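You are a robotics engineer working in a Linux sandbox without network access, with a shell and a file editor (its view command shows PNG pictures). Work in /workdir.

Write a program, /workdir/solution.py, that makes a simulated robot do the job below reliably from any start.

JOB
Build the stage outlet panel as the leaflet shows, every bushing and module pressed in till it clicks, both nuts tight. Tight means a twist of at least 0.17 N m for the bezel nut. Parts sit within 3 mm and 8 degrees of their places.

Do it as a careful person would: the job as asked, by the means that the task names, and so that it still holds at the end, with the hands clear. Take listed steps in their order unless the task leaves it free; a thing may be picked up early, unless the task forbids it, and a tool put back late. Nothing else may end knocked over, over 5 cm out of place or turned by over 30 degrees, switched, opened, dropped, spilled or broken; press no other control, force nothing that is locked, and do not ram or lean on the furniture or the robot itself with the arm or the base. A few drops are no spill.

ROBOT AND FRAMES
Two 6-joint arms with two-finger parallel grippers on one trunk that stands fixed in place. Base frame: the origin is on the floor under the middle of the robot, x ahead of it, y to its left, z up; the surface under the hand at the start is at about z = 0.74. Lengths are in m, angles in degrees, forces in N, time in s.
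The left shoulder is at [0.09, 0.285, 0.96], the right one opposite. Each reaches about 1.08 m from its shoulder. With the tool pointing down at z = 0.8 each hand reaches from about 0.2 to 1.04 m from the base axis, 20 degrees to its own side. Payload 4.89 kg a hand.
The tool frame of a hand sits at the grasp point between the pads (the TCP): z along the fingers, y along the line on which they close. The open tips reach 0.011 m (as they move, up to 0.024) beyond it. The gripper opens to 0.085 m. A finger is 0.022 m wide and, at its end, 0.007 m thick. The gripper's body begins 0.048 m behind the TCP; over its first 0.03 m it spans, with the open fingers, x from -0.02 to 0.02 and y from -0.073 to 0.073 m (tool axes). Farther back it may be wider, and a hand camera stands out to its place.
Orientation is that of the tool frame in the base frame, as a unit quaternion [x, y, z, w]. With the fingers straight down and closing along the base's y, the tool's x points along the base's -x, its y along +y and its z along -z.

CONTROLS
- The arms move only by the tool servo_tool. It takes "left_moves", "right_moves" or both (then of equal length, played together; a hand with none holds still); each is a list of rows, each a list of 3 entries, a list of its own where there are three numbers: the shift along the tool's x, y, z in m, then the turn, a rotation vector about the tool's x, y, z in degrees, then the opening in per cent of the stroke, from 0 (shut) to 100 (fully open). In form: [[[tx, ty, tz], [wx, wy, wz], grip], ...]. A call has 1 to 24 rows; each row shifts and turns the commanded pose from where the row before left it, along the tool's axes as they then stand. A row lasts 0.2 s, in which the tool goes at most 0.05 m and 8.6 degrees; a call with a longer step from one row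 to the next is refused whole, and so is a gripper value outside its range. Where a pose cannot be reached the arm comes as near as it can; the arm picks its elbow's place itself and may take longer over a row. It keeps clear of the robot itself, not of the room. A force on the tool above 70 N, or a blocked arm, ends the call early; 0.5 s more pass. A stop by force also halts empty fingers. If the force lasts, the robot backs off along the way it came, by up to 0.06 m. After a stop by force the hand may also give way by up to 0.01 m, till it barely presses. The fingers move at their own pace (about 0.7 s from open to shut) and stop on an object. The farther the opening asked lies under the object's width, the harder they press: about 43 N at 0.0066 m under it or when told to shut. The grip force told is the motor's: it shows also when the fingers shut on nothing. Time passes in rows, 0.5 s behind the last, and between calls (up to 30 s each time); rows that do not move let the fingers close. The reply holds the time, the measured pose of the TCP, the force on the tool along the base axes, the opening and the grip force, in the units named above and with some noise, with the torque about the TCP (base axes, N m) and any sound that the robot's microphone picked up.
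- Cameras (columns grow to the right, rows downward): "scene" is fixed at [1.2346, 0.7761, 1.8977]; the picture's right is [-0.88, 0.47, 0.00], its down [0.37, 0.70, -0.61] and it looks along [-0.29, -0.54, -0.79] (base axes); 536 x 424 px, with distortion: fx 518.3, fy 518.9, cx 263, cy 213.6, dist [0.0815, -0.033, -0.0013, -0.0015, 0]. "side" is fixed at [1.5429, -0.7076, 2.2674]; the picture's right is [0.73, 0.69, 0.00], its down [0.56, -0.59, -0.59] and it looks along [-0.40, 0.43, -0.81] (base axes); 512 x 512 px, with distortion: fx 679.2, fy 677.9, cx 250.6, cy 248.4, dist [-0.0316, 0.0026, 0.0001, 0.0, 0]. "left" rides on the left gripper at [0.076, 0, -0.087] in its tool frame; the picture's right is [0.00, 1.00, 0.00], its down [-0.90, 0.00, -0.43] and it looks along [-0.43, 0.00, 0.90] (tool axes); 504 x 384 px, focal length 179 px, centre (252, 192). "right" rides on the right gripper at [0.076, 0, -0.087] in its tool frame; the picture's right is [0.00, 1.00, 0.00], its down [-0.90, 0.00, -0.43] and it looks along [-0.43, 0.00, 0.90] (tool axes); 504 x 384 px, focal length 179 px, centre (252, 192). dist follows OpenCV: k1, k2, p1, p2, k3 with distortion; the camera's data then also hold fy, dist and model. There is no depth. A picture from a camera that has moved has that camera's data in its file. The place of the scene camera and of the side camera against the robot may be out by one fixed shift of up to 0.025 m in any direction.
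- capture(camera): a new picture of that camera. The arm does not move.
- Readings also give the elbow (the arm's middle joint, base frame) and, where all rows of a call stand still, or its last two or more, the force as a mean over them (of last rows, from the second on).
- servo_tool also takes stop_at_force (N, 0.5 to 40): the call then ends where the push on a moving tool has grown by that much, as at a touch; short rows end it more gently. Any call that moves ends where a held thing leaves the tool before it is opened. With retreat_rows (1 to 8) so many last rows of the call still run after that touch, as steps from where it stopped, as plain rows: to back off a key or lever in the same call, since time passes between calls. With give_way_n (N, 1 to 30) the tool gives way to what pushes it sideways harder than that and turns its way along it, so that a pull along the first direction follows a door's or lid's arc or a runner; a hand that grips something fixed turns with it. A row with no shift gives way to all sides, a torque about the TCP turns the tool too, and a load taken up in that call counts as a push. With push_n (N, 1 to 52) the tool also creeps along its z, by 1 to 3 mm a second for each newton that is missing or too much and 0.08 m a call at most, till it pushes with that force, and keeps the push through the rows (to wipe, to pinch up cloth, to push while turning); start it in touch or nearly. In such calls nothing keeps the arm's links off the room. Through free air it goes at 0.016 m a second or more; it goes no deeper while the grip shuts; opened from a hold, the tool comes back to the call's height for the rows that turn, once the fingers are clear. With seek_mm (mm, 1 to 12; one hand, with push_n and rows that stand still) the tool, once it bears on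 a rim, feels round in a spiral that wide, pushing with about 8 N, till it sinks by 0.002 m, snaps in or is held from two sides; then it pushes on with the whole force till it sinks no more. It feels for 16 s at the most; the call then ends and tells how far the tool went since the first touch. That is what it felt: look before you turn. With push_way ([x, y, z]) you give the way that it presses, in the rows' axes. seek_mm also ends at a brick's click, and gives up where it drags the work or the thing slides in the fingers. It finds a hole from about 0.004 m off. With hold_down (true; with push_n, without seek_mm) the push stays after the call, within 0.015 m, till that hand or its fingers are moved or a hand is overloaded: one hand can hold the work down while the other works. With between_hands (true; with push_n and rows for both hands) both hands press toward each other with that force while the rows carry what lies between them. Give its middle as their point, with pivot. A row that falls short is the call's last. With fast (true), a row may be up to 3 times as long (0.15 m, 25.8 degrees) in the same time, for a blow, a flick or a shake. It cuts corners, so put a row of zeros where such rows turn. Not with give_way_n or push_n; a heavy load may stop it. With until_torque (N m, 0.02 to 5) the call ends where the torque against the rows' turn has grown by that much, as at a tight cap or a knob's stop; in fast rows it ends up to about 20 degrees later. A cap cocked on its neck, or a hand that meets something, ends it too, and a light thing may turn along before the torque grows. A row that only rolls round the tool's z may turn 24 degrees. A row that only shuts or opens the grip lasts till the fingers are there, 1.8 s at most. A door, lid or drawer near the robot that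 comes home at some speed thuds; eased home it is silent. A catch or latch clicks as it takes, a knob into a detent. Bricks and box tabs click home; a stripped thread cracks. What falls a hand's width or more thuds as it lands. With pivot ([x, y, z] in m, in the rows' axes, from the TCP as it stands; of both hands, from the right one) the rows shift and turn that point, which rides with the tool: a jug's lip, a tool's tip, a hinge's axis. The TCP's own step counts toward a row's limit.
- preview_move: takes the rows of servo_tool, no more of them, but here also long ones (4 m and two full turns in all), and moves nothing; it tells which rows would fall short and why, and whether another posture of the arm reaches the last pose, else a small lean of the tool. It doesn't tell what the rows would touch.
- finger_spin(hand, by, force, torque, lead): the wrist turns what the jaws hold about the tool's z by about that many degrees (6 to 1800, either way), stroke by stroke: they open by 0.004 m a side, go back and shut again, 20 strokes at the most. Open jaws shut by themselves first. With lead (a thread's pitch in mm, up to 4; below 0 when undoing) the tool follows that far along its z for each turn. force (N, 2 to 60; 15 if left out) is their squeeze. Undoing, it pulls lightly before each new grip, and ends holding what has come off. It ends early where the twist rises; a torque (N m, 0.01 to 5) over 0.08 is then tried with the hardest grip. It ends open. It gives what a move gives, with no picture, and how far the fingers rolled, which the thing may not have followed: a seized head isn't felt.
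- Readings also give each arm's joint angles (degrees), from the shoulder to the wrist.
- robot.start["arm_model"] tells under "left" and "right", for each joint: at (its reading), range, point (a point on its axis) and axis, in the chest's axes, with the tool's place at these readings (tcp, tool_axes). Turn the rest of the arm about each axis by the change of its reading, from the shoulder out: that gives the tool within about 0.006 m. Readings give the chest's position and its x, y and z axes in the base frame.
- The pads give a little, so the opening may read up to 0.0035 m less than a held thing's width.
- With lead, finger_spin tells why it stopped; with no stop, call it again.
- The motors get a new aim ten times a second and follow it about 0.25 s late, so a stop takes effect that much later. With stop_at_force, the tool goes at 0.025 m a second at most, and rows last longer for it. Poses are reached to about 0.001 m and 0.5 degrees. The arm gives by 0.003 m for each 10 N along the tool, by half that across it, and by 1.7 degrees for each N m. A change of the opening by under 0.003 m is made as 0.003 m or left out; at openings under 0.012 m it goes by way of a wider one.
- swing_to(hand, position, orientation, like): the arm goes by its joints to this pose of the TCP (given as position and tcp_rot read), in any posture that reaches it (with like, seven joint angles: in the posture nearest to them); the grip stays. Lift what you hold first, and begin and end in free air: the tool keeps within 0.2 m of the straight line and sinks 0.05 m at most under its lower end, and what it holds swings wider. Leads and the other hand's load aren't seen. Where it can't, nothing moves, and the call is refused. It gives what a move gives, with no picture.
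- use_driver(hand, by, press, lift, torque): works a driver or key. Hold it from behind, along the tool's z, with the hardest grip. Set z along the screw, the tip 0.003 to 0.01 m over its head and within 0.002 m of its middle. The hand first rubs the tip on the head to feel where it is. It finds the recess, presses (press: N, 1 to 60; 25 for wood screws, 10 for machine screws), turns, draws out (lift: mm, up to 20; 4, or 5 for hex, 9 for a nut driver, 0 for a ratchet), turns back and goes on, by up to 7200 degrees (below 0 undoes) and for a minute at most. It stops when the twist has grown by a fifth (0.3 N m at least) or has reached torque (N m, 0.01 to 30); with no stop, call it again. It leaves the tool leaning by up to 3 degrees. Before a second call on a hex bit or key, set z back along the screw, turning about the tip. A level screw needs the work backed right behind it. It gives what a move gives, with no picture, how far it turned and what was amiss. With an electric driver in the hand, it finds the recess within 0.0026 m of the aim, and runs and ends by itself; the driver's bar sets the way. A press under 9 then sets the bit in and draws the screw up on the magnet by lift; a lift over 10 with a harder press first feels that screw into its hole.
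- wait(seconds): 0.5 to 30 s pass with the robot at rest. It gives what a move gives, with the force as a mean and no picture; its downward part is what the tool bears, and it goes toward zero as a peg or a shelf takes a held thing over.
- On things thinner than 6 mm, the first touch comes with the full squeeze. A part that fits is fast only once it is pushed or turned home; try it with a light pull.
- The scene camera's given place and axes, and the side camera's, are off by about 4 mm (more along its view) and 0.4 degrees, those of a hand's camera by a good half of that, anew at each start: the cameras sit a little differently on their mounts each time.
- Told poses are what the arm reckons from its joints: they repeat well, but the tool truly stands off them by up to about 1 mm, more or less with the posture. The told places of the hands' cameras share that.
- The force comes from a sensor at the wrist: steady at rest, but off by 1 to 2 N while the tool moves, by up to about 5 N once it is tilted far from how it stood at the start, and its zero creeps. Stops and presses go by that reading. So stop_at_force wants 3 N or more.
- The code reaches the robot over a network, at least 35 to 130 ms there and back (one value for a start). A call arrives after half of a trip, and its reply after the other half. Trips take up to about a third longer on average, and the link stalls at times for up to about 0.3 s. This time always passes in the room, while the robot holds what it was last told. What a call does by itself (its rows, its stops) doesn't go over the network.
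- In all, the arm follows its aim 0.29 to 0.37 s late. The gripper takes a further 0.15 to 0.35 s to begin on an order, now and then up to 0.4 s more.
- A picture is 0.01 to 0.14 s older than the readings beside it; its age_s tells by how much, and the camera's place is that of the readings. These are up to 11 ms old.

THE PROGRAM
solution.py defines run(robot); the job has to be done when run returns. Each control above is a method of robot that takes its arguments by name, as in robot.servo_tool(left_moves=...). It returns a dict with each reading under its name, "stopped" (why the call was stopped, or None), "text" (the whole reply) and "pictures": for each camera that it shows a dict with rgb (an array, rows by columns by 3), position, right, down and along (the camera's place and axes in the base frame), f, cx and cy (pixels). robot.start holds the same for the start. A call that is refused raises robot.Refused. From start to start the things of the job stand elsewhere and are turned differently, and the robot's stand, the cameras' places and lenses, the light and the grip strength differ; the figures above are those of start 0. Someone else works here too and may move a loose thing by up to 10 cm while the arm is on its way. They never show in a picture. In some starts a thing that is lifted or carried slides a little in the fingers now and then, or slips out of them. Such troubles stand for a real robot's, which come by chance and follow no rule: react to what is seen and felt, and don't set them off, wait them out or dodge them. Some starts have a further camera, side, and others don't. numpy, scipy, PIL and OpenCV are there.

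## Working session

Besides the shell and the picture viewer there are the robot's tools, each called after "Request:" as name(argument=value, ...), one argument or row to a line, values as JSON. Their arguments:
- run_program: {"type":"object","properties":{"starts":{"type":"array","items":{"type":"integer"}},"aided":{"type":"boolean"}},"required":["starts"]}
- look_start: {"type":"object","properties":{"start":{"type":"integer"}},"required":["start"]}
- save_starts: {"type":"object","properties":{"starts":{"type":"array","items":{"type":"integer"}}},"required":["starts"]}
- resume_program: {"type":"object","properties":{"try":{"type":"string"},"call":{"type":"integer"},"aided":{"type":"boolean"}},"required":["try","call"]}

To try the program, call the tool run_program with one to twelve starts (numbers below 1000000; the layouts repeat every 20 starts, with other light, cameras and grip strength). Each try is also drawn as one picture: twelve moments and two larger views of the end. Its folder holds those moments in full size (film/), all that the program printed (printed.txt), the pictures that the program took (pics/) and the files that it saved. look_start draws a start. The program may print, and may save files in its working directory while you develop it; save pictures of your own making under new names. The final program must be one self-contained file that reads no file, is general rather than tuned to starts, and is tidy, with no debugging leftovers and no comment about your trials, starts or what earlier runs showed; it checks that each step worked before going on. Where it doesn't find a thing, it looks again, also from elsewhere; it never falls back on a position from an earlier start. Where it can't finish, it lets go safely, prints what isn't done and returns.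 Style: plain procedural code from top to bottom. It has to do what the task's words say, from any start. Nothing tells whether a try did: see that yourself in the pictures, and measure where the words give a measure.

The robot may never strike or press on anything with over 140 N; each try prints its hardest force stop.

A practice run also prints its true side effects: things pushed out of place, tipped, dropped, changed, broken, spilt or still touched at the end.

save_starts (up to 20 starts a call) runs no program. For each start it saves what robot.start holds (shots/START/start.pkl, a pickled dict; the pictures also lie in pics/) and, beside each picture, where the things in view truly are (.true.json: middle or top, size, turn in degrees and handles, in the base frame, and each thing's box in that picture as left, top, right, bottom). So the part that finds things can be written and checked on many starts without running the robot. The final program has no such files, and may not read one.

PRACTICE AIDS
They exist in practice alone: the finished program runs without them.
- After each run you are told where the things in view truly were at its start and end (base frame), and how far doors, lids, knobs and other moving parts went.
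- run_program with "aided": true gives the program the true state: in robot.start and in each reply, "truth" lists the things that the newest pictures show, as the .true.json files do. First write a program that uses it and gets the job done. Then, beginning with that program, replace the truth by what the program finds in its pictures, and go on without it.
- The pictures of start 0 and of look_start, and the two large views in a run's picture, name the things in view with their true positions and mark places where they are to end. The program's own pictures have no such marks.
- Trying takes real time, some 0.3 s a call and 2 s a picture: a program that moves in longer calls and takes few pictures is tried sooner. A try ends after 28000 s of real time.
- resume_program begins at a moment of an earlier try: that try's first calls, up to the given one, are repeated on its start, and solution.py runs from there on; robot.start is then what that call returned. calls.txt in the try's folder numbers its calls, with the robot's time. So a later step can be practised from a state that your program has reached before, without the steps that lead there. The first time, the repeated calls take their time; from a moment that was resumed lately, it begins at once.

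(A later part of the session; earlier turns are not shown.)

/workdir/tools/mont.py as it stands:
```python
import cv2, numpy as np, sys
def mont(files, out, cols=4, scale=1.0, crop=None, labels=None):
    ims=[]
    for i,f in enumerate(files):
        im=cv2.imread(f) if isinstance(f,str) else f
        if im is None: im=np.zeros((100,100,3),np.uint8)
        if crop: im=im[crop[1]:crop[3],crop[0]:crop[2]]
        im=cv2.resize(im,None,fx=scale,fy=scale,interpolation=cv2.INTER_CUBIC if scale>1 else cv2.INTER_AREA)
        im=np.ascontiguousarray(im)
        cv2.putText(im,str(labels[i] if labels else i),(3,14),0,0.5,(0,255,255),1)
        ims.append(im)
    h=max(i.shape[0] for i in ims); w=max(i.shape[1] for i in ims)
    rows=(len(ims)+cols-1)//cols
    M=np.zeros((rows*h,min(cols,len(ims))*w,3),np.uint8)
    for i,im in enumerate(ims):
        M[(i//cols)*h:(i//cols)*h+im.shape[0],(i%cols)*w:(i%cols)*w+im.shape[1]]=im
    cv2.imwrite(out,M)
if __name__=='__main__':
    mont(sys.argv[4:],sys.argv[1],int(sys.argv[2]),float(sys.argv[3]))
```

View /workdir/v/a.png

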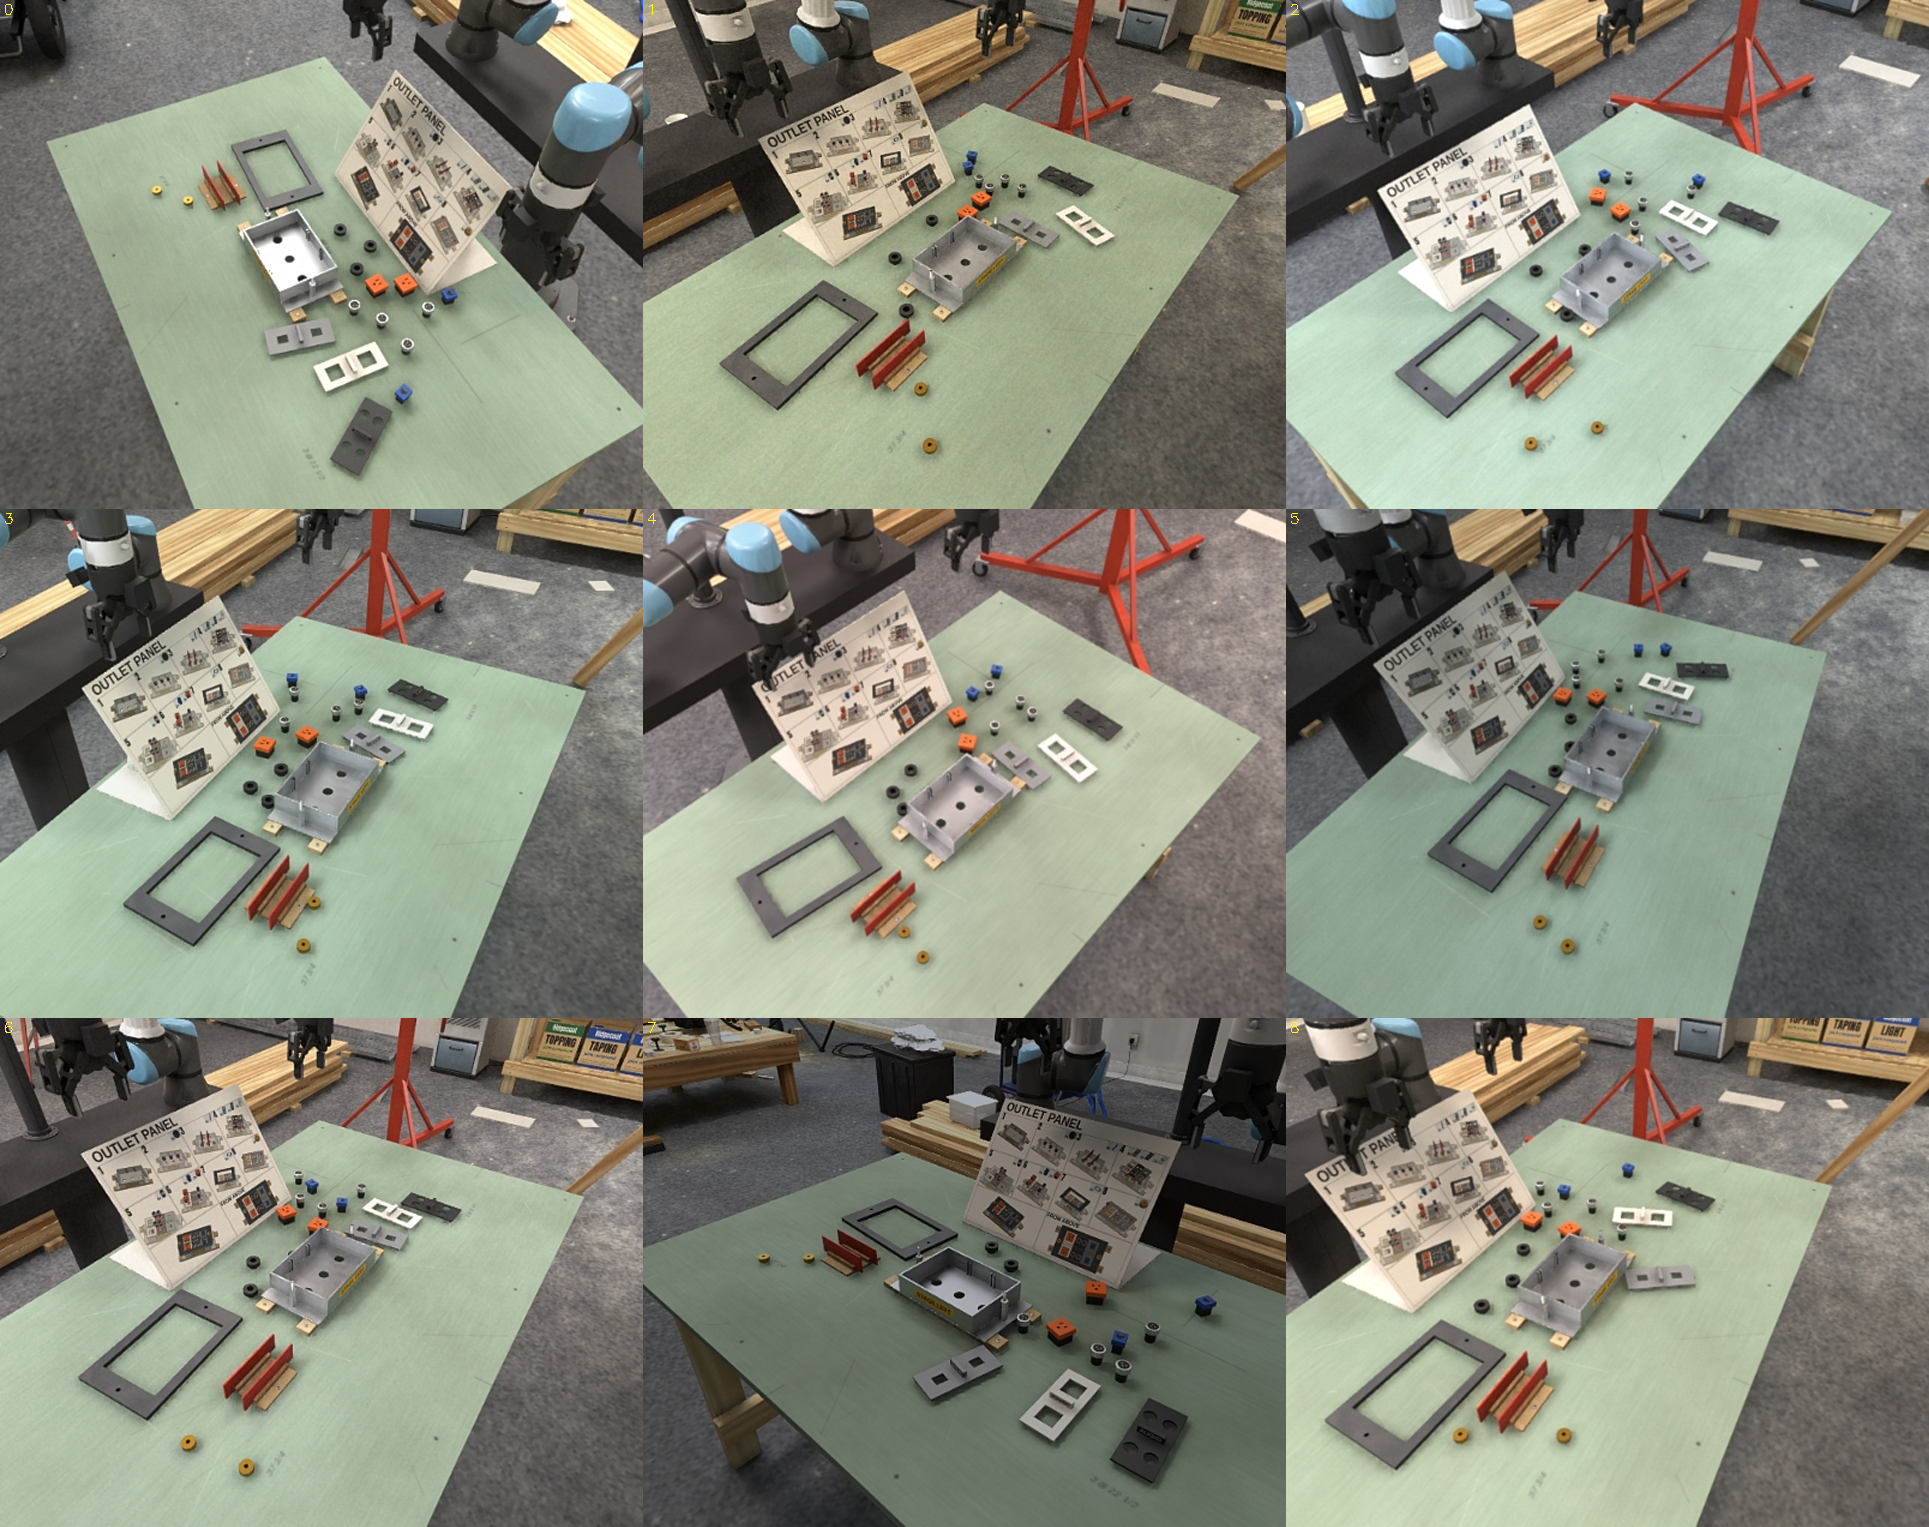

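View /workdir/v/c.png

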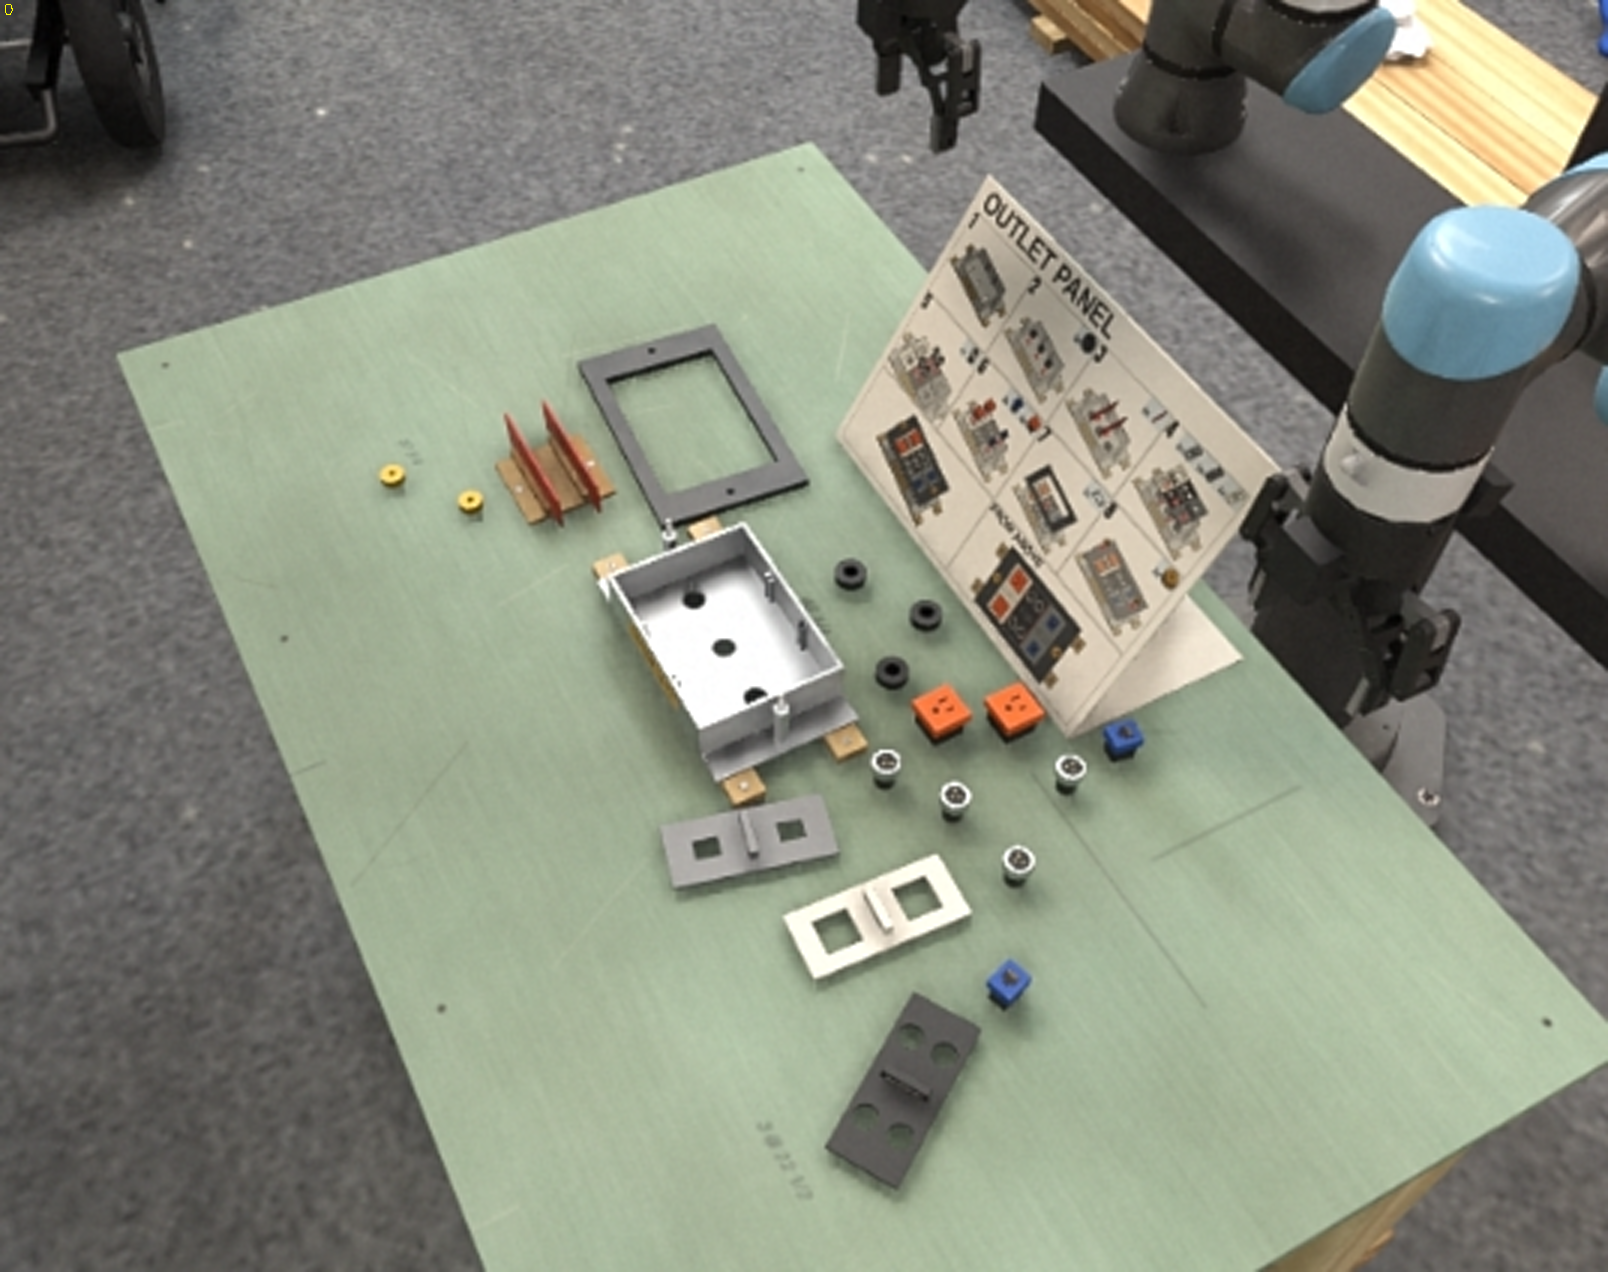

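```bash
cd /workdir; cat > tools/truth.py <<'E'
import json,glob,pickle,numpy as np
def truth(s):
    out={}
    for f in glob.glob(f'shots/{s}/pics/*.true.json'):
        for t in json.load(open(f))['things']:
            key=(t['name'],tuple(t.get('centre',t.get('top',[]))))
            out[key]=t
    return sorted(out.values(),key=lambda t:t['name'])
if __name__=='__main__':
    import collections
    A=collections.defaultdict(list)
    for s in range(20):
        d=pickle.load(open(f'shots/{s}/start.pkl','rb'))
        print(s,d['left_position'],d['right_position'],d['chest position'],d['chest axes'][0],list(d['pictures']),d['pictures']['scene']['position'],d['pictures']['left']['f'],d['pictures']['right']['f'],d['pictures']['left']['rgb'].shape,d['pictures']['scene']['rgb'].shape)
        for t in truth(s): A[t['name']].append((s,*t['centre'],t['yaw']))
    for k,v in A.items():
        v=np.array(v); print(k,len(v),v.min(0),v.max(0))
    for k in ['barrier strip','panel bezel']: print(np.array(A[k]))
E
python3 tools/truth.py
```

```text
0 [0.6569, 0.4141, 1.1161] [0.5724, -0.2031, 1.0947] [0.0001, -0.0001, 0.96] [1.0, 0.0, 0.0] ['scene', 'right', 'left', 'side'] [1.2346 0.7761 1.8977] 178.9 178.9 (384, 504, 3) (424, 536, 3)
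1 [0.6707, 0.3607, 1.0667] [0.5275, -0.1883, 1.0577] [0.0001, -0.0002, 0.9601] [1.0, 0.0, 0.0] ['scene', 'right', 'left', 'side'] [ 1.323  -0.5747  1.5097] 178.9 178.9 (384, 504, 3) (424, 536, 3)
2 [0.5795, 0.3739, 1.08] [0.5214, -0.2059, 1.0867] [0.0002, 0.0, 0.96] [1.0, 0.0, 0.0] ['scene', 'right', 'left', 'side'] [ 1.4684 -0.7256  1.792 ] 178.9 178.9 (384, 504, 3) (424, 536, 3)
3 [0.661, 0.3324, 1.0948] [0.5416, -0.1441, 1.0836] [0.0, 0.0001, 0.9601] [1.0, 0.0, 0.0] ['scene', 'right', 'left', 'side'] [ 1.3139 -0.8835  1.6836] 178.9 178.9 (384, 504, 3) (424, 536, 3)
4 [0.6069, 0.308, 1.1085] [0.5429, -0.1421, 1.0424] [-0.0, -0.0001, 0.96] [1.0, 0.0, 0.0] ['scene', 'right', 'left', 'side'] [ 1.3964 -0.5725  1.938 ] 178.9 178.9 (384, 504, 3) (424, 536, 3)
5 [0.5896, 0.2936, 1.0189] [0.5686, -0.2117, 1.1123] [-0.0, -0.0, 0.96] [1.0, 0.0, 0.0] ['scene', 'right', 'left', 'side'] [ 1.153  -0.6519  1.5263] 178.9 178.9 (384, 504, 3) (424, 536, 3)
6 [0.5873, 0.3528, 1.0186] [0.5318, -0.1771, 1.1011] [0.0, 0.0002, 0.96] [1.0, 0.0, 0.0] ['scene', 'right', 'left', 'side'] [ 1.26   -0.6342  1.4454] 178.9 178.9 (384, 504, 3) (424, 536, 3)
7 [0.6305, 0.3336, 1.0705] [0.5501, -0.1061, 1.1085] [-0.0, -0.0002, 0.96] [1.0, 0.0, 0.0] ['scene', 'right', 'left', 'side'] [1.498  0.5807 1.4133] 178.9 178.9 (384, 504, 3) (424, 536, 3)
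8 [0.5544, 0.2522, 1.0594] [0.6377, -0.1737, 1.0691] [-0.0002, 0.0, 0.9599] [1.0, 0.0, 0.0] ['scene', 'right', 'left', 'side'] [ 1.2818 -0.6488  1.4861] 178.9 178.9 (384, 504, 3) (424, 536, 3)
9 [0.5019, 0.2492, 1.0724] [0.6255, -0.2024, 1.0117] [-0.0001, 0.0001, 0.96] [1.0, 0.0, 0.0] ['scene', 'right', 'left', 'side'] [ 1.065  -0.5547  1.6428] 178.9 178.9 (384, 504, 3) (424, 536, 3)
10 [0.5991, 0.3606, 1.0198] [0.5216, -0.2053, 1.0903] [0.0001, -0.0001, 0.96] [1.0, 0.0, 0.0] ['scene', 'right', 'left', 'side'] [ 1.3668 -0.7913  1.796 ] 178.9 178.9 (384, 504, 3) (424, 536, 3)
11 [0.5714, 0.3254, 1.0974] [0.6811, -0.2119, 1.0272] [-0.0, -0.0, 0.96] [1.0, 0.0, 0.0] ['scene', 'right', 'left', 'side'] [ 1.2521 -0.5957  1.5381] 178.9 178.9 (384, 504, 3) (424, 536, 3)
12 [0.586, 0.3873, 1.11] [0.5458, -0.1269, 1.0942] [-0.0, 0.0001, 0.96] [1.0, 0.0004, 0.0] ['scene', 'right', 'left', 'side'] [ 1.3898 -0.8352  1.8216] 178.9 178.9 (384, 504, 3) (424, 536, 3)
13 [0.5618, 0.3416, 1.0365] [0.6771, -0.25, 1.0342] [0.0002, 0.0001, 0.96] [1.0, 0.0, 0.0] ['scene', 'right', 'left', 'side'] [ 1.1959 -0.6682  1.4951] 178.9 178.9 (384, 504, 3) (424, 536, 3)
14 [0.6597, 0.4134, 1.0961] [0.6813, -0.1691, 1.0097] [0.0, -0.0, 0.96] [1.0, 0.0, 0.0] ['scene', 'right', 'left', 'side'] [1.2856 0.5883 1.5656] 178.9 178.9 (384, 504, 3) (424, 536, 3)
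15 [0.4956, 0.2625, 1.1141] [0.547, -0.1242, 1.0445] [0.0001, 0.0002, 0.9599] [1.0, 0.0, 0.0] ['scene', 'right', 'left', 'side'] [ 1.4756 -0.7312  2.288 ] 178.9 178.9 (384, 504, 3) (424, 536, 3)
16 [0.5528, 0.3173, 1.0578] [0.5796, -0.2041, 1.0143] [0.0, 0.0001, 0.9599] [1.0, 0.0, 0.0] ['scene', 'right', 'left', 'side'] [ 1.296  -0.6293  1.4643] 178.9 178.9 (384, 504, 3) (424, 536, 3)
17 [0.6066, 0.3875, 1.1055] [0.6038, -0.1179, 1.041] [0.0, 0.0002, 0.9599] [1.0, 0.0, 0.0] ['scene', 'right', 'left', 'side'] [ 1.4937 -0.7401  1.8605] 178.9 178.9 (384, 504, 3) (424, 536, 3)
18 [0.5092, 0.3661, 1.0716] [0.6216, -0.168, 1.0537] [-0.0, 0.0, 0.96] [1.0, 0.0, 0.0] ['scene', 'right', 'left', 'side'] [1.3515 0.5629 1.9806] 178.9 178.9 (384, 504, 3) (424, 536, 3)
19 [0.6834, 0.3512, 1.0439] [0.6562, -0.1884, 1.0653] [0.0, 0.0, 0.9599] [1.0, 0.0, 0.0] ['scene', 'right', 'left', 'side'] [ 1.2533 -0.6555  1.4936] 178.9 178.9 (384, 504, 3) (424, 536, 3)
audio faceplate 20 [ 0.     0.87   0.375  0.751 69.   ] [ 19.      0.989   0.435   0.751 126.   ]
audio module 80 [ 0.     0.584  0.117  0.756 56.   ] [ 19.      0.873   0.373   0.756 127.   ]
barrier strip 40 [ 0.     0.895 -0.275  0.765 90.   ] [19.     0.935 -0.275  0.765 90.   ]
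cable bushing 60 [ 0.     0.679 -0.181  0.749 55.   ] [ 19.      0.858   0.141   0.749 123.   ]
data faceplate 20 [ 0.     0.873  0.109  0.751 63.   ] [ 19.      1.013   0.212   0.751 126.   ]
data module 20 [ 0.     0.642  0.267  0.756 55.   ] [ 19.      0.84    0.435   0.756 116.   ]
panel bezel 20 [ 0.     0.712 -0.349  0.745 80.   ] [ 19.      0.769  -0.272   0.745 112.   ]
power faceplate 20 [ 0.     0.872  0.271  0.751 65.   ] [ 19.      1.003   0.307   0.751 112.   ]
power module 40 [ 0.     0.652  0.057  0.756 51.   ] [ 19.      0.84    0.209   0.756 122.   ]
[[ 0.     0.935 -0.275  0.765 90.   ]
 [ 0.     0.895 -0.275  0.765 90.   ]
 [ 1.     0.935 -0.275  0.765 90.   ]
 [ 1.     0.895 -0.275  0.765 90.   ]
 [ 2.     0.935 -0.275  0.765 90.   ]
 [ 2.     0.895 -0.275  0.765 90.   ]
 [ 3.     0.935 -0.275  0.765 90.   ]
 [ 3.     0.895 -0.275  0.765 90.   ]
 [ 4.     0.935 -0.275  0.765 90.   ]
 [ 4.     0.895 -0.275  0.765 90.   ]
 [ 5.     0.935 -0.275  0.765 90.   ]
 [ 5.     0.895 -0.275  0.765 90.   ]
 [ 6.     0.935 -0.275  0.765 90.   ]
 [ 6.     0.895 -0.275  0.765 90.   ]
 [ 7.     0.935 -0.275  0.765 90.   ]
 [ 7.     0.895 -0.275  0.765 90.   ]
 [ 8.     0.935 -0.275  0.765 90.   ]
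 [ 8.     0.895 -0.275  0.765 90.   ]
 [ 9.     0.935 -0.275  0.765 90.   ]
 [ 9.     0.895 -0.275  0.765 90.   ]
 [10.     0.935 -0.275  0.765 90.   ]
 [10.     0.895 -0.275  0.765 90.   ]
 [11.     0.935 -0.275  0.765 90.   ]
 [11.     0.895 -0.275  0.765 90.   ]
 [12.     0.935 -0.275  0.765 90.   ]
 [12.     0.895 -0.275  0.765 90.   ]
 [13.     0.935 -0.275  0.765 90.   ]
 [13.     0.895 -0.275  0.765 90.   ]
 [14.     0.935 -0.275  0.765 90.   ]
 [14.     0.895 -0.275  0.765 90.   ]
 [15.     0.935 -0.275  0.765 90.   ]
 [15.     0.895 -0.275  0.765 90.   ]
 [16.     0.935 -0.275  0.765 90.   ]
 [16.     0.895 -0.275  0.765 90.   ]
 [17.     0.935 -0.275  0.765 90.   ]
 [17.     0.895 -0.275  0.765 90.   ]
 [18.     0.935 -0.275  0.765 90.   ]
 [18.     0.895 -0.275  0.765 90.   ]
 [19.     0.935 -0.275  0.765 90.   ]
 [19.     0.895 -0.275  0.765 90.   ]]
[[  0.      0.762  -0.283   0.745  85.   ]
 [  1.      0.745  -0.349   0.745  95.   ]
 [  2.      0.768  -0.338   0.745  91.   ]
 [  3.      0.769  -0.294   0.745  86.   ]
 [  4.      0.748  -0.328   0.745  80.   ]
 [  5.      0.747  -0.272   0.745  86.   ]
 [  6.      0.73   -0.317   0.745  94.   ]
 [  7.      0.752  -0.301   0.745  86.   ]
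 [  8.      0.762  -0.329   0.745  87.   ]
 [  9.      0.728  -0.331   0.745  93.   ]
 [ 10.      0.744  -0.309   0.745  82.   ]
 [ 11.      0.747  -0.31    0.745  81.   ]
 [ 12.      0.734  -0.338   0.745 111.   ]
 [ 13.      0.726  -0.339   0.745  88.   ]
 [ 14.      0.733  -0.341   0.745  86.   ]
 [ 15.      0.75   -0.285   0.745  94.   ]
 [ 16.      0.76   -0.335   0.745  94.   ]
 [ 17.      0.712  -0.345   0.745 112.   ]
 [ 18.      0.764  -0.29    0.745  82.   ]
 [ 19.      0.754  -0.33    0.745  90.   ]]
```

Request:
look_start(
  start=7,
)

```text
t: 0.0
left_position: [0.6305, 0.3336, 1.0705]
left_tcp_rot: [-0.001, 1.0, 0.0, 0.001]
left_ft_force: [0.0, 0.0, 0.0]
left_wrist_torque: [0.0, 0.0, 0.0]
left_opening: 0.0852
left_grip_force: 0.0
left_joint angles: [-4.8, 10.1, 0.0, 89.6, 99.8, 89.9, -4.8]
left_elbow: [0.135, 0.4191, 1.3779]
right_position: [0.5501, -0.1061, 1.1085]
right_tcp_rot: [0.001, 1.0, 0.001, 0.0]
right_ft_force: [0.0, 0.0, 0.0]
right_wrist_torque: [0.0, 0.0, 0.0]
right_opening: 0.0852
right_grip_force: 0.0
right_joint angles: [19.3, 10.2, 0.0, 83.9, 94.1, 89.9, 19.4]
right_elbow: [0.129, -0.3891, 1.3779]
chest position: [-0.0, -0.0002, 0.96]
chest axes: [[1.0, 0.0, 0.0], [0.0, 1.0, 0.0], [0.0, 0.0, 1.0]]
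pictures: runs/002_start7/pics/000_scene.png, runs/002_start7/pics/000_right.png, runs/002_start7/pics/000_left.png, runs/002_start7/pics/000_side.png
```

```bash
cd /workdir; cat > tools/geo.py <<'E'
import numpy as np, cv2, json, pickle
def load(path):
    c=json.load(open(path[:-4]+'.json'))
    c={k:(np.array(v) if isinstance(v,list) else v) for k,v in c.items()}
    c['rgb']=cv2.imread(path)[:,:,::-1].copy()
    return c
def K(c): return np.array([[c['f'],0,c['cx']],[0,c.get('fy',c['f']),c['cy']],[0,0,1]])
def ray(c,uv):
    uv=np.array(uv,float).reshape(-1,1,2)
    n=cv2.undistortPoints(uv,K(c),np.array(c.get('dist',np.zeros(5)),float)).reshape(-1,2)
    d=n[:,:1]*c['right']+n[:,1:]*c['down']+c['along']
    return d
def onz(c,uv,z):
    d=ray(c,uv); return c['position']+d*((z-c['position'][2])/d[:,2:])
def proj(c,P):
    P=np.array(P,float).reshape(-1,3)-c['position']
    Q=np.stack([P@c['right'],P@c['down'],P@c['along']],1)
    return cv2.projectPoints(Q,np.zeros(3),np.zeros(3),K(c),np.array(c.get('dist',np.zeros(5)),float))[0].reshape(-1,2)
def tri(obs):
    A=np.zeros((3,3));b=np.zeros(3)
    for c,uv in obs:
        d=ray(c,uv)[0];d/=np.linalg.norm(d);M=np.eye(3)-np.outer(d,d);A+=M;b+=M@c['position']
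    return np.linalg.solve(A,b)
E
python3 tools/mont.py v/c.png 1 3 shots/0/pics/000_side.png
```

```text
(no output)
```

View /workdir/v/c.png

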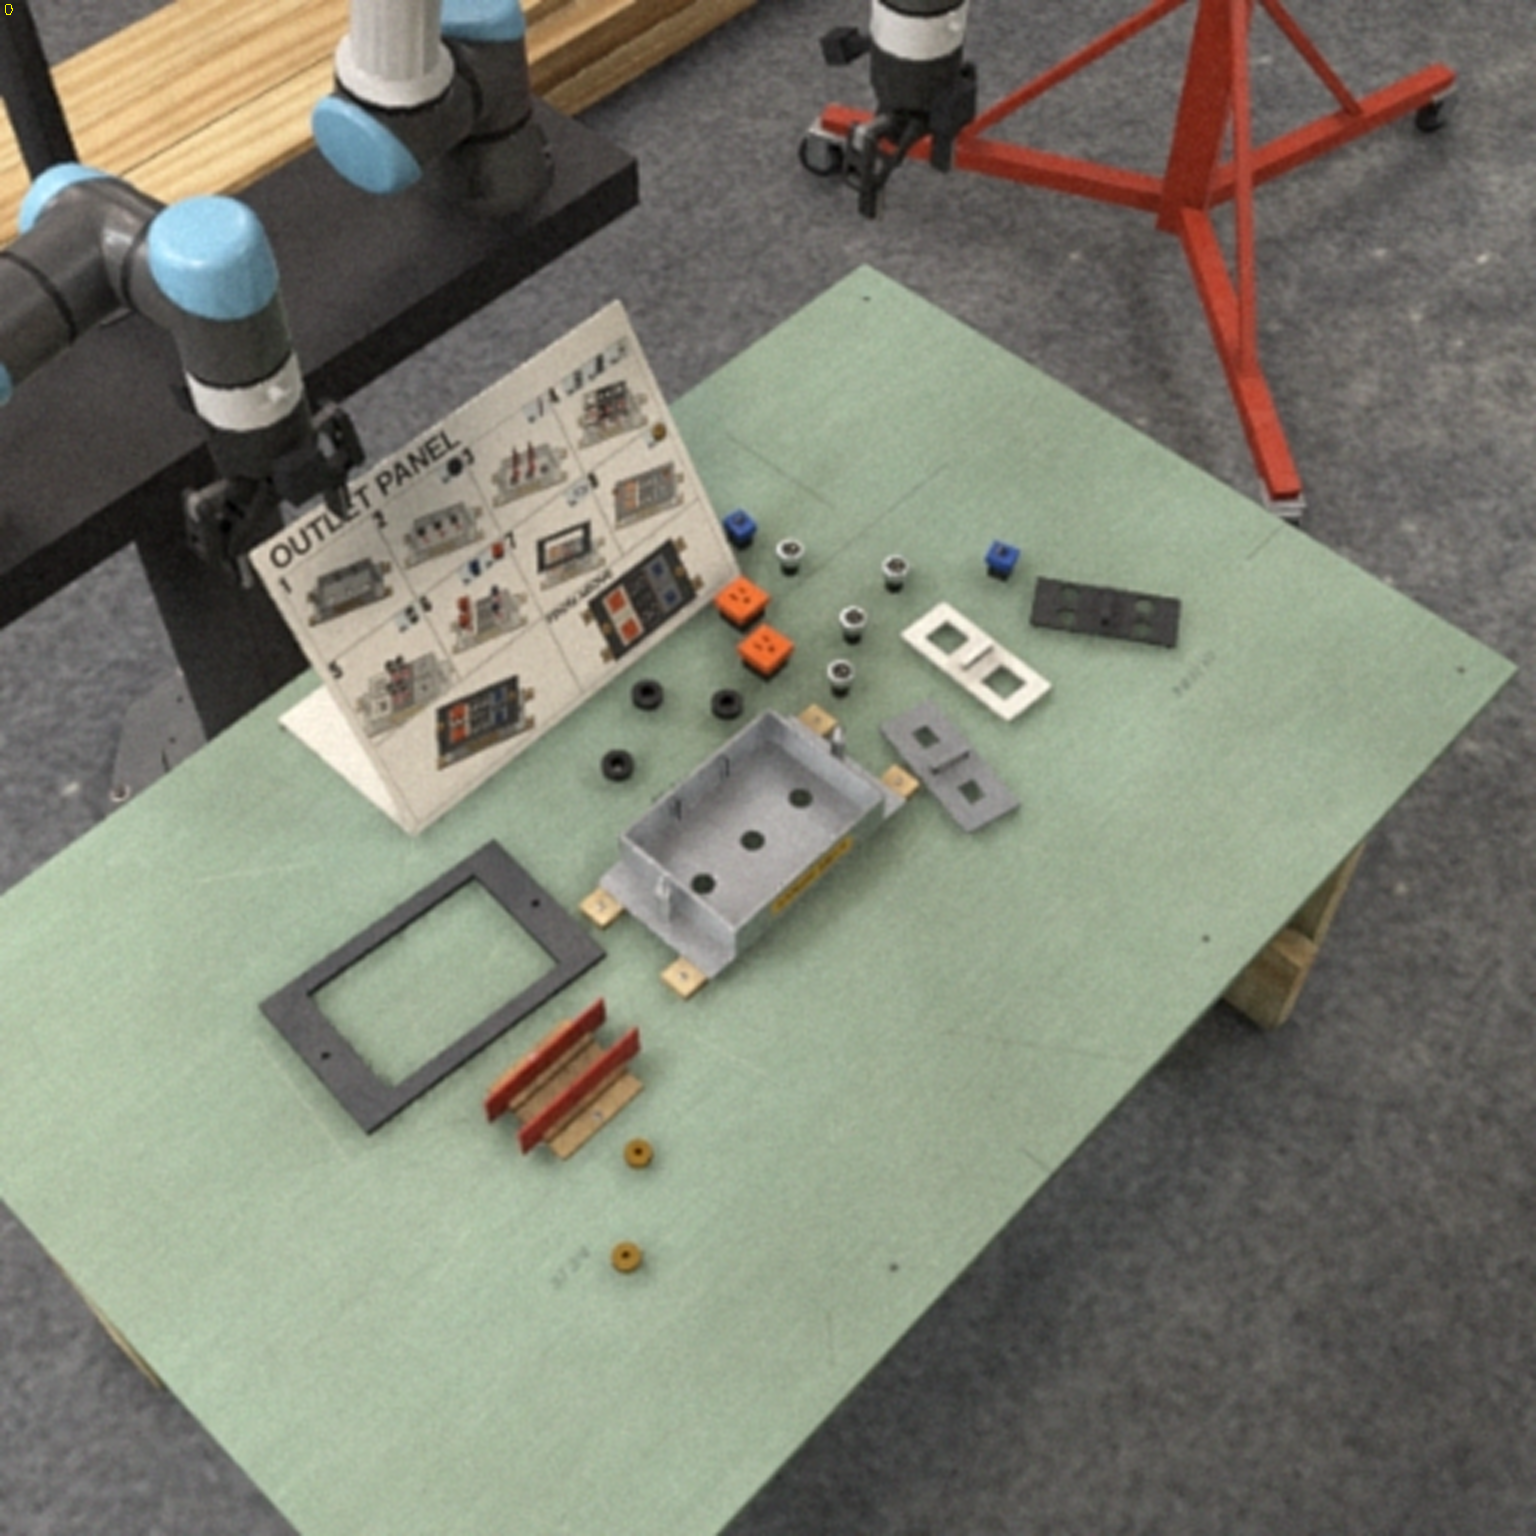

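```bash
cd /workdir; cat > /tmp/a.py <<'E'
import sys; sys.path.insert(0,'tools')
from geo import *
np.set_printoptions(precision=4,suppress=True)
a=load('shots/0/pics/000_scene.png'); b=load('shots/0/pics/000_side.png')
for n,p,q in [('TL',(990,175),(248,550)),('TR',(1283,475),(617,298)),('BR',(1068,738),(745,580)),('BL',(835,437),(413,837)),('hole1',(694,598),(704,883)),('h2',(724,647),(752,840)),('h3',(755,696),(800,797)),('nut1',(392,473),(626,1255)),('nut2',(470,499),(638,1151)),('c1',(745,524),(620,838)),('c2',(611,575),(735,928)),('c3',(843,665),(768,712)),('c4',(699,728),(883,795)),('bush',(850,572),(618,762))]:
    print(n,tri([(a,np.array(p)/3-1/3),(b,np.array(q)/3-1/3)]))
E
python3 /tmp/a.py
```

```text
TL [ 0.508  -0.2     1.0398]
TR [0.5054 0.2153 1.0331]
BR [0.6605 0.2142 0.7779]
BL [ 0.6594 -0.2014  0.7815]
hole1 [ 0.8827 -0.0666  0.7966]
h2 [ 0.8818 -0.0054  0.7936]
h3 [0.8818 0.0561 0.7941]
nut1 [ 1.0726 -0.3445  0.7972]
nut2 [ 1.0183 -0.2782  0.7964]
c1 [ 0.8142 -0.0981  0.8303]
c2 [ 0.9484 -0.0965  0.8343]
c3 [0.8129 0.0856 0.8288]
c4 [0.9491 0.0874 0.8311]
bush [ 0.7394 -0.0283  0.7953]
```

```bash
cd /workdir; mkdir -p dev; cat > dev/lib0.py <<'E'
import numpy as np, pickle, json
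from scipy.spatial.transform import Rotation as Rot
np.set_printoptions(precision=4,suppress=True,linewidth=150)
S={}
DOWN=Rot.from_quat([0,1,0,0])
def ori(yaw=0,tilt=0,roll=0):
    return Rot.from_euler('z',yaw,degrees=True)*Rot.from_euler('y',tilt,degrees=True)*Rot.from_euler('x',roll,degrees=True)*DOWN
def note(r):
    S['r']={**S.get('r',{}),**r}
    return r
def pose(h):
    r=S['r']; return np.array(r[h+'_position']),Rot.from_quat(r[h+'_tcp_rot'])
def rows_to(p0,R0,p1,R1,g,step=0.045,ang=8.0):
    w=(R0.inv()*R1).as_rotvec(degrees=True)
    n=max(1,int(np.ceil(np.linalg.norm(p1-p0)/step-1e-9)),int(np.ceil(np.linalg.norm(w)/ang-1e-9)))
    rows=[];R=R0
    for i in range(n):
        rows.append([R.inv().apply((p1-p0)/n).tolist(),(w/n).tolist(),float(g)])
        R=R*Rot.from_rotvec(w/n,degrees=True)
    return rows
def move(h,p=None,R=None,g=None,step=0.045,ang=8.0,still=0,**kw):
    p0,R0=pose(h)
    p=p0 if p is None else np.array(p,float); R=R0 if R is None else R
    if g is not None: S['g'+h]=g
    g=S.get('g'+h,100)
    rows=rows_to(p0,R0,p,R,g,step,ang)+[[[0,0,0],[0,0,0],g]]*still
    for i in range(0,len(rows),24):
        r=note(S['robot'].servo_tool(**{h+'_moves':rows[i:i+24]},**kw))
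        if r['stopped']: print('stopped',r['stopped']); break
    q,Q=pose(h)
    print('move',h,p,'err',(q-p)*1000,(Q*R.inv()).as_rotvec(degrees=True),'F',r[h+'_ft_force'],'T',r[h+'_wrist_torque'],'op',r[h+'_opening'],r[h+'_grip_force'],'t',r['t'],list(r['pictures']))
    return r
def cap(c):
    r=note(S['robot'].capture(camera=c)); return r['pictures'][c]
E
cat > dev/e1.py <<'E'
def run(robot):
    S['robot']=robot; note(robot.start)
    print(robot.start.get('truth'))
    print([a for a in dir(robot)])
    r=move('right',[0.6,-0.45,1.12]); print(r['text'])
    move('left',[0.85,0.3,1.12])
    move('left',[0.87,0.0,0.95]); r=robot.capture(camera='left'); print(r['text'], r.get('truth'))
    move('left',[0.89,0.0,0.85]); cap('left')
    move('left',[0.89,0.0,0.81]); cap('left')
    move('left',[0.80,0.0,1.0])
    n=np.array([0.866,0,0.5]); up=np.array([-0.5,0,0.866]); o=np.array([0.64,0.01,0.74])
    R=Rot.from_euler('y',50,degrees=True)*ori(0)
    move('left',[0.75,0.0,1.05],R); cap('left')
    for v in (0.26,0.19,0.125):
        for y in ((-0.15,-0.05,0.05,0.15) if v!=0.19 else (0.15,0.05,-0.05,-0.15)):
            r=move('left',o+up*v+n*0.035+[0,y,0],R); cap('left')
            print(r['left_joint angles'])
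E
cat dev/lib0.py dev/e1.py > solution.py
```

```text
(no output)
```

Request:
run_program(
  starts=[0],
  aided=true,
)

```text
start 0: the program ran to its end; ended at 33 s after 35 calls; force stops 0; side effects: none; picture: runs/003_start0/film.png
truly, at the start (base frame, m): barrier strip middle [0.935, -0.275, 0.765], turned 90.0 degrees; barrier strip middle [0.895, -0.275, 0.765], turned 90.0 degrees; power faceplate middle [0.875, 0.294, 0.751], turned 86.0 degrees; audio faceplate middle [0.927, 0.426, 0.751], turned 122.0 degrees; data faceplate middle [0.934, 0.185, 0.751], turned 76.0 degrees; panel bezel middle [0.762, -0.283, 0.745], turned 85.0 degrees; cable bushing middle [0.682, 0.051, 0.749], turned 59.0 degrees; cable bushing middle [0.72, -0.024, 0.749], turned 120.0 degrees; cable bushing middle [0.743, 0.094, 0.749], turned 113.0 degrees; power module middle [0.732, 0.158, 0.756], turned 92.0 degrees; power module middle [0.675, 0.185, 0.756], turned 90.0 degrees; audio module middle [0.803, 0.184, 0.756], turned 108.0 degrees; audio module middle [0.769, 0.239, 0.756], turned 93.0 degrees; audio module middle [0.668, 0.261, 0.756], turned 60.0 degrees; audio module middle [0.756, 0.315, 0.756], turned 83.0 degrees; data module middle [0.819, 0.398, 0.756], turned 106.0 degrees
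truly, at the end (base frame, m): barrier strip middle [0.935, -0.275, 0.765], turned 90.0 degrees; barrier strip middle [0.895, -0.275, 0.765], turned 90.0 degrees; power faceplate middle [0.875, 0.294, 0.751], turned 86.0 degrees; audio faceplate middle [0.927, 0.426, 0.751], turned 122.0 degrees; data faceplate middle [0.934, 0.185, 0.751], turned 76.0 degrees; panel bezel middle [0.762, -0.283, 0.745], turned 85.0 degrees; cable bushing middle [0.682, 0.051, 0.749], turned 59.0 degrees; cable bushing middle [0.72, -0.024, 0.749], turned 120.0 degrees; cable bushing middle [0.743, 0.094, 0.749], turned 113.0 degrees; power module middle [0.732, 0.158, 0.756], turned 92.0 degrees; power module middle [0.675, 0.185, 0.756], turned 90.0 degrees; audio module middle [0.803, 0.184, 0.756], turned 108.0 degrees; audio module middle [0.769, 0.239, 0.756], turned 93.0 degrees; audio module middle [0.668, 0.261, 0.756], turned 60.0 degrees; audio module middle [0.756, 0.315, 0.756], turned 83.0 degrees; data module middle [0.819, 0.398, 0.756], turned 106.0 degrees
0.02] op 0.0853 0.0 t 13.1 []
move left [0.75 0.   1.05] err [ 41.9   0.3 -41.5] [ -0.581  -42.6611   0.1415] F [0.1, 0.3, -0.1] T [-0.04, 0.01, 0.02] op 0.0853 0.0 t 14.3 []
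move left [ 0.5403 -0.14    0.9827] err [195.19 111.2   19.64] [ -0.4216 -33.9017   0.1966] F [0.4, 0.2, -0.4] T [-0.04, 0.06, 0.02] op 0.0853 0.1 t 15.5 []
[22.1, 67.2, 0.0, 2.5, 55.0, 83.6, 21.3]
move left [ 0.5403 -0.04    0.9827] err [-0.11  0.7  -0.06] [-0.1109  0.3107  0.3046] F [-1.2, -0.7, -0.7] T [0.08, -0.06, -0.08] op 0.0853 0.1 t 17.2 []
[25.0, 52.6, 0.0, 38.4, 43.6, 70.8, 16.7]
move left [0.5403 0.06   0.9827] err [ 1.09 -1.7   0.74] [-0.0414 -0.3056 -0.3602] F [-1.1, -0.7, -0.1] T [0.07, -0.13, -0.06] op 0.0853 0.1 t 19.4 []
[18.4, 43.3, 0.0, 54.6, 49.8, 76.3, 11.9]
move left [0.5403 0.16   0.9827] err [-0.11  0.5  -0.76] [0.1453 0.3107 0.3116] F [-0.7, -0.9, -0.9] T [0.09, -0.03, -0.09] op 0.0853 0.1 t 20.8 []
[10.4, 36.9, 0.0, 65.9, 53.0, 81.8, 7.0]
move left [0.5753 0.16   0.922 ] err [-0.21  0.    0.76] [-0.0969 -0.2016 -0.2077] F [-1.9, -0.9, -0.5] T [0.09, -0.17, -0.07] op 0.0853 0.0 t 22.0 []
[10.1, 43.8, 0.0, 62.8, 57.2, 82.5, 6.3]
move left [0.5753 0.06   0.922 ] err [ 0.39  0.7  -0.64] [-0.1039  0.3107  0.0484] F [-1.4, -1.0, -0.5] T [0.09, -0.12, -0.11] op 0.0853 0.1 t 24.2 []
[17.3, 50.3, 0.0, 51.4, 52.8, 76.7, 11.2]
move left [ 0.5753 -0.04    0.922 ] err [-0.71 -0.4   0.16] [ 0.3599 -0.0977 -0.0414] F [-1.5, -0.6, -0.7] T [0.06, -0.1, -0.05] op 0.0853 0.2 t 25.6 []
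[24.2, 60.0, 0.0, 33.0, 45.7, 72.0, 16.4]
move left [ 0.5753 -0.14    0.922 ] err [-1.11 34.6   0.36] [-0.36   -0.4577  0.0414] F [-1.7, -0.9, -0.5] T [0.08, -0.15, -0.07] op 0.0853 0.1 t 27.2 []
[28.1, 74.1, 0.0, 5.0, 33.1, 68.8, 18.8]
move left [ 0.6078 -0.14    0.8657] err [-31.81  32.9   53.15] [-0.4084 -0.4577 -0.0624] F [-1.1, -0.9, -0.3] T [0.1, -0.11, -0.08] op 0.0853 0.0 t 28.2 []
[28.1, 76.0, 0.0, 1.4, 31.7, 68.8, 18.9]
move left [ 0.6078 -0.04    0.8657] err [-1.41 -0.5   0.35] [ 0.249  -0.0977  0.263 ] F [-1.7, -0.6, -0.8] T [0.06, -0.12, -0.05] op 0.0853 0.0 t 30.4 []
[23.2, 68.2, 0.0, 25.1, 45.8, 72.3, 15.8]
move left [0.6078 0.06   0.8657] err [ 0.09 -0.7  -0.65] [-0.0484  0.1584 -0.1038] F [-1.4, -1.4, -0.8] T [0.13, -0.1, -0.14] op 0.0853 0.0 t 31.8 []
[16.8, 57.8, 0.0, 45.6, 54.4, 77.2, 10.9]
move left [0.6078 0.16   0.8657] err [-0.51  0.4  -0.45] [-0.1038  0.1584  0.0484] F [-1.8, -1.0, -0.7] T [0.1, -0.14, -0.1] op 0.0853 0.0 t 33.1 []
[9.5, 51.3, 0.0, 58.0, 59.4, 82.5, 6.1]
```

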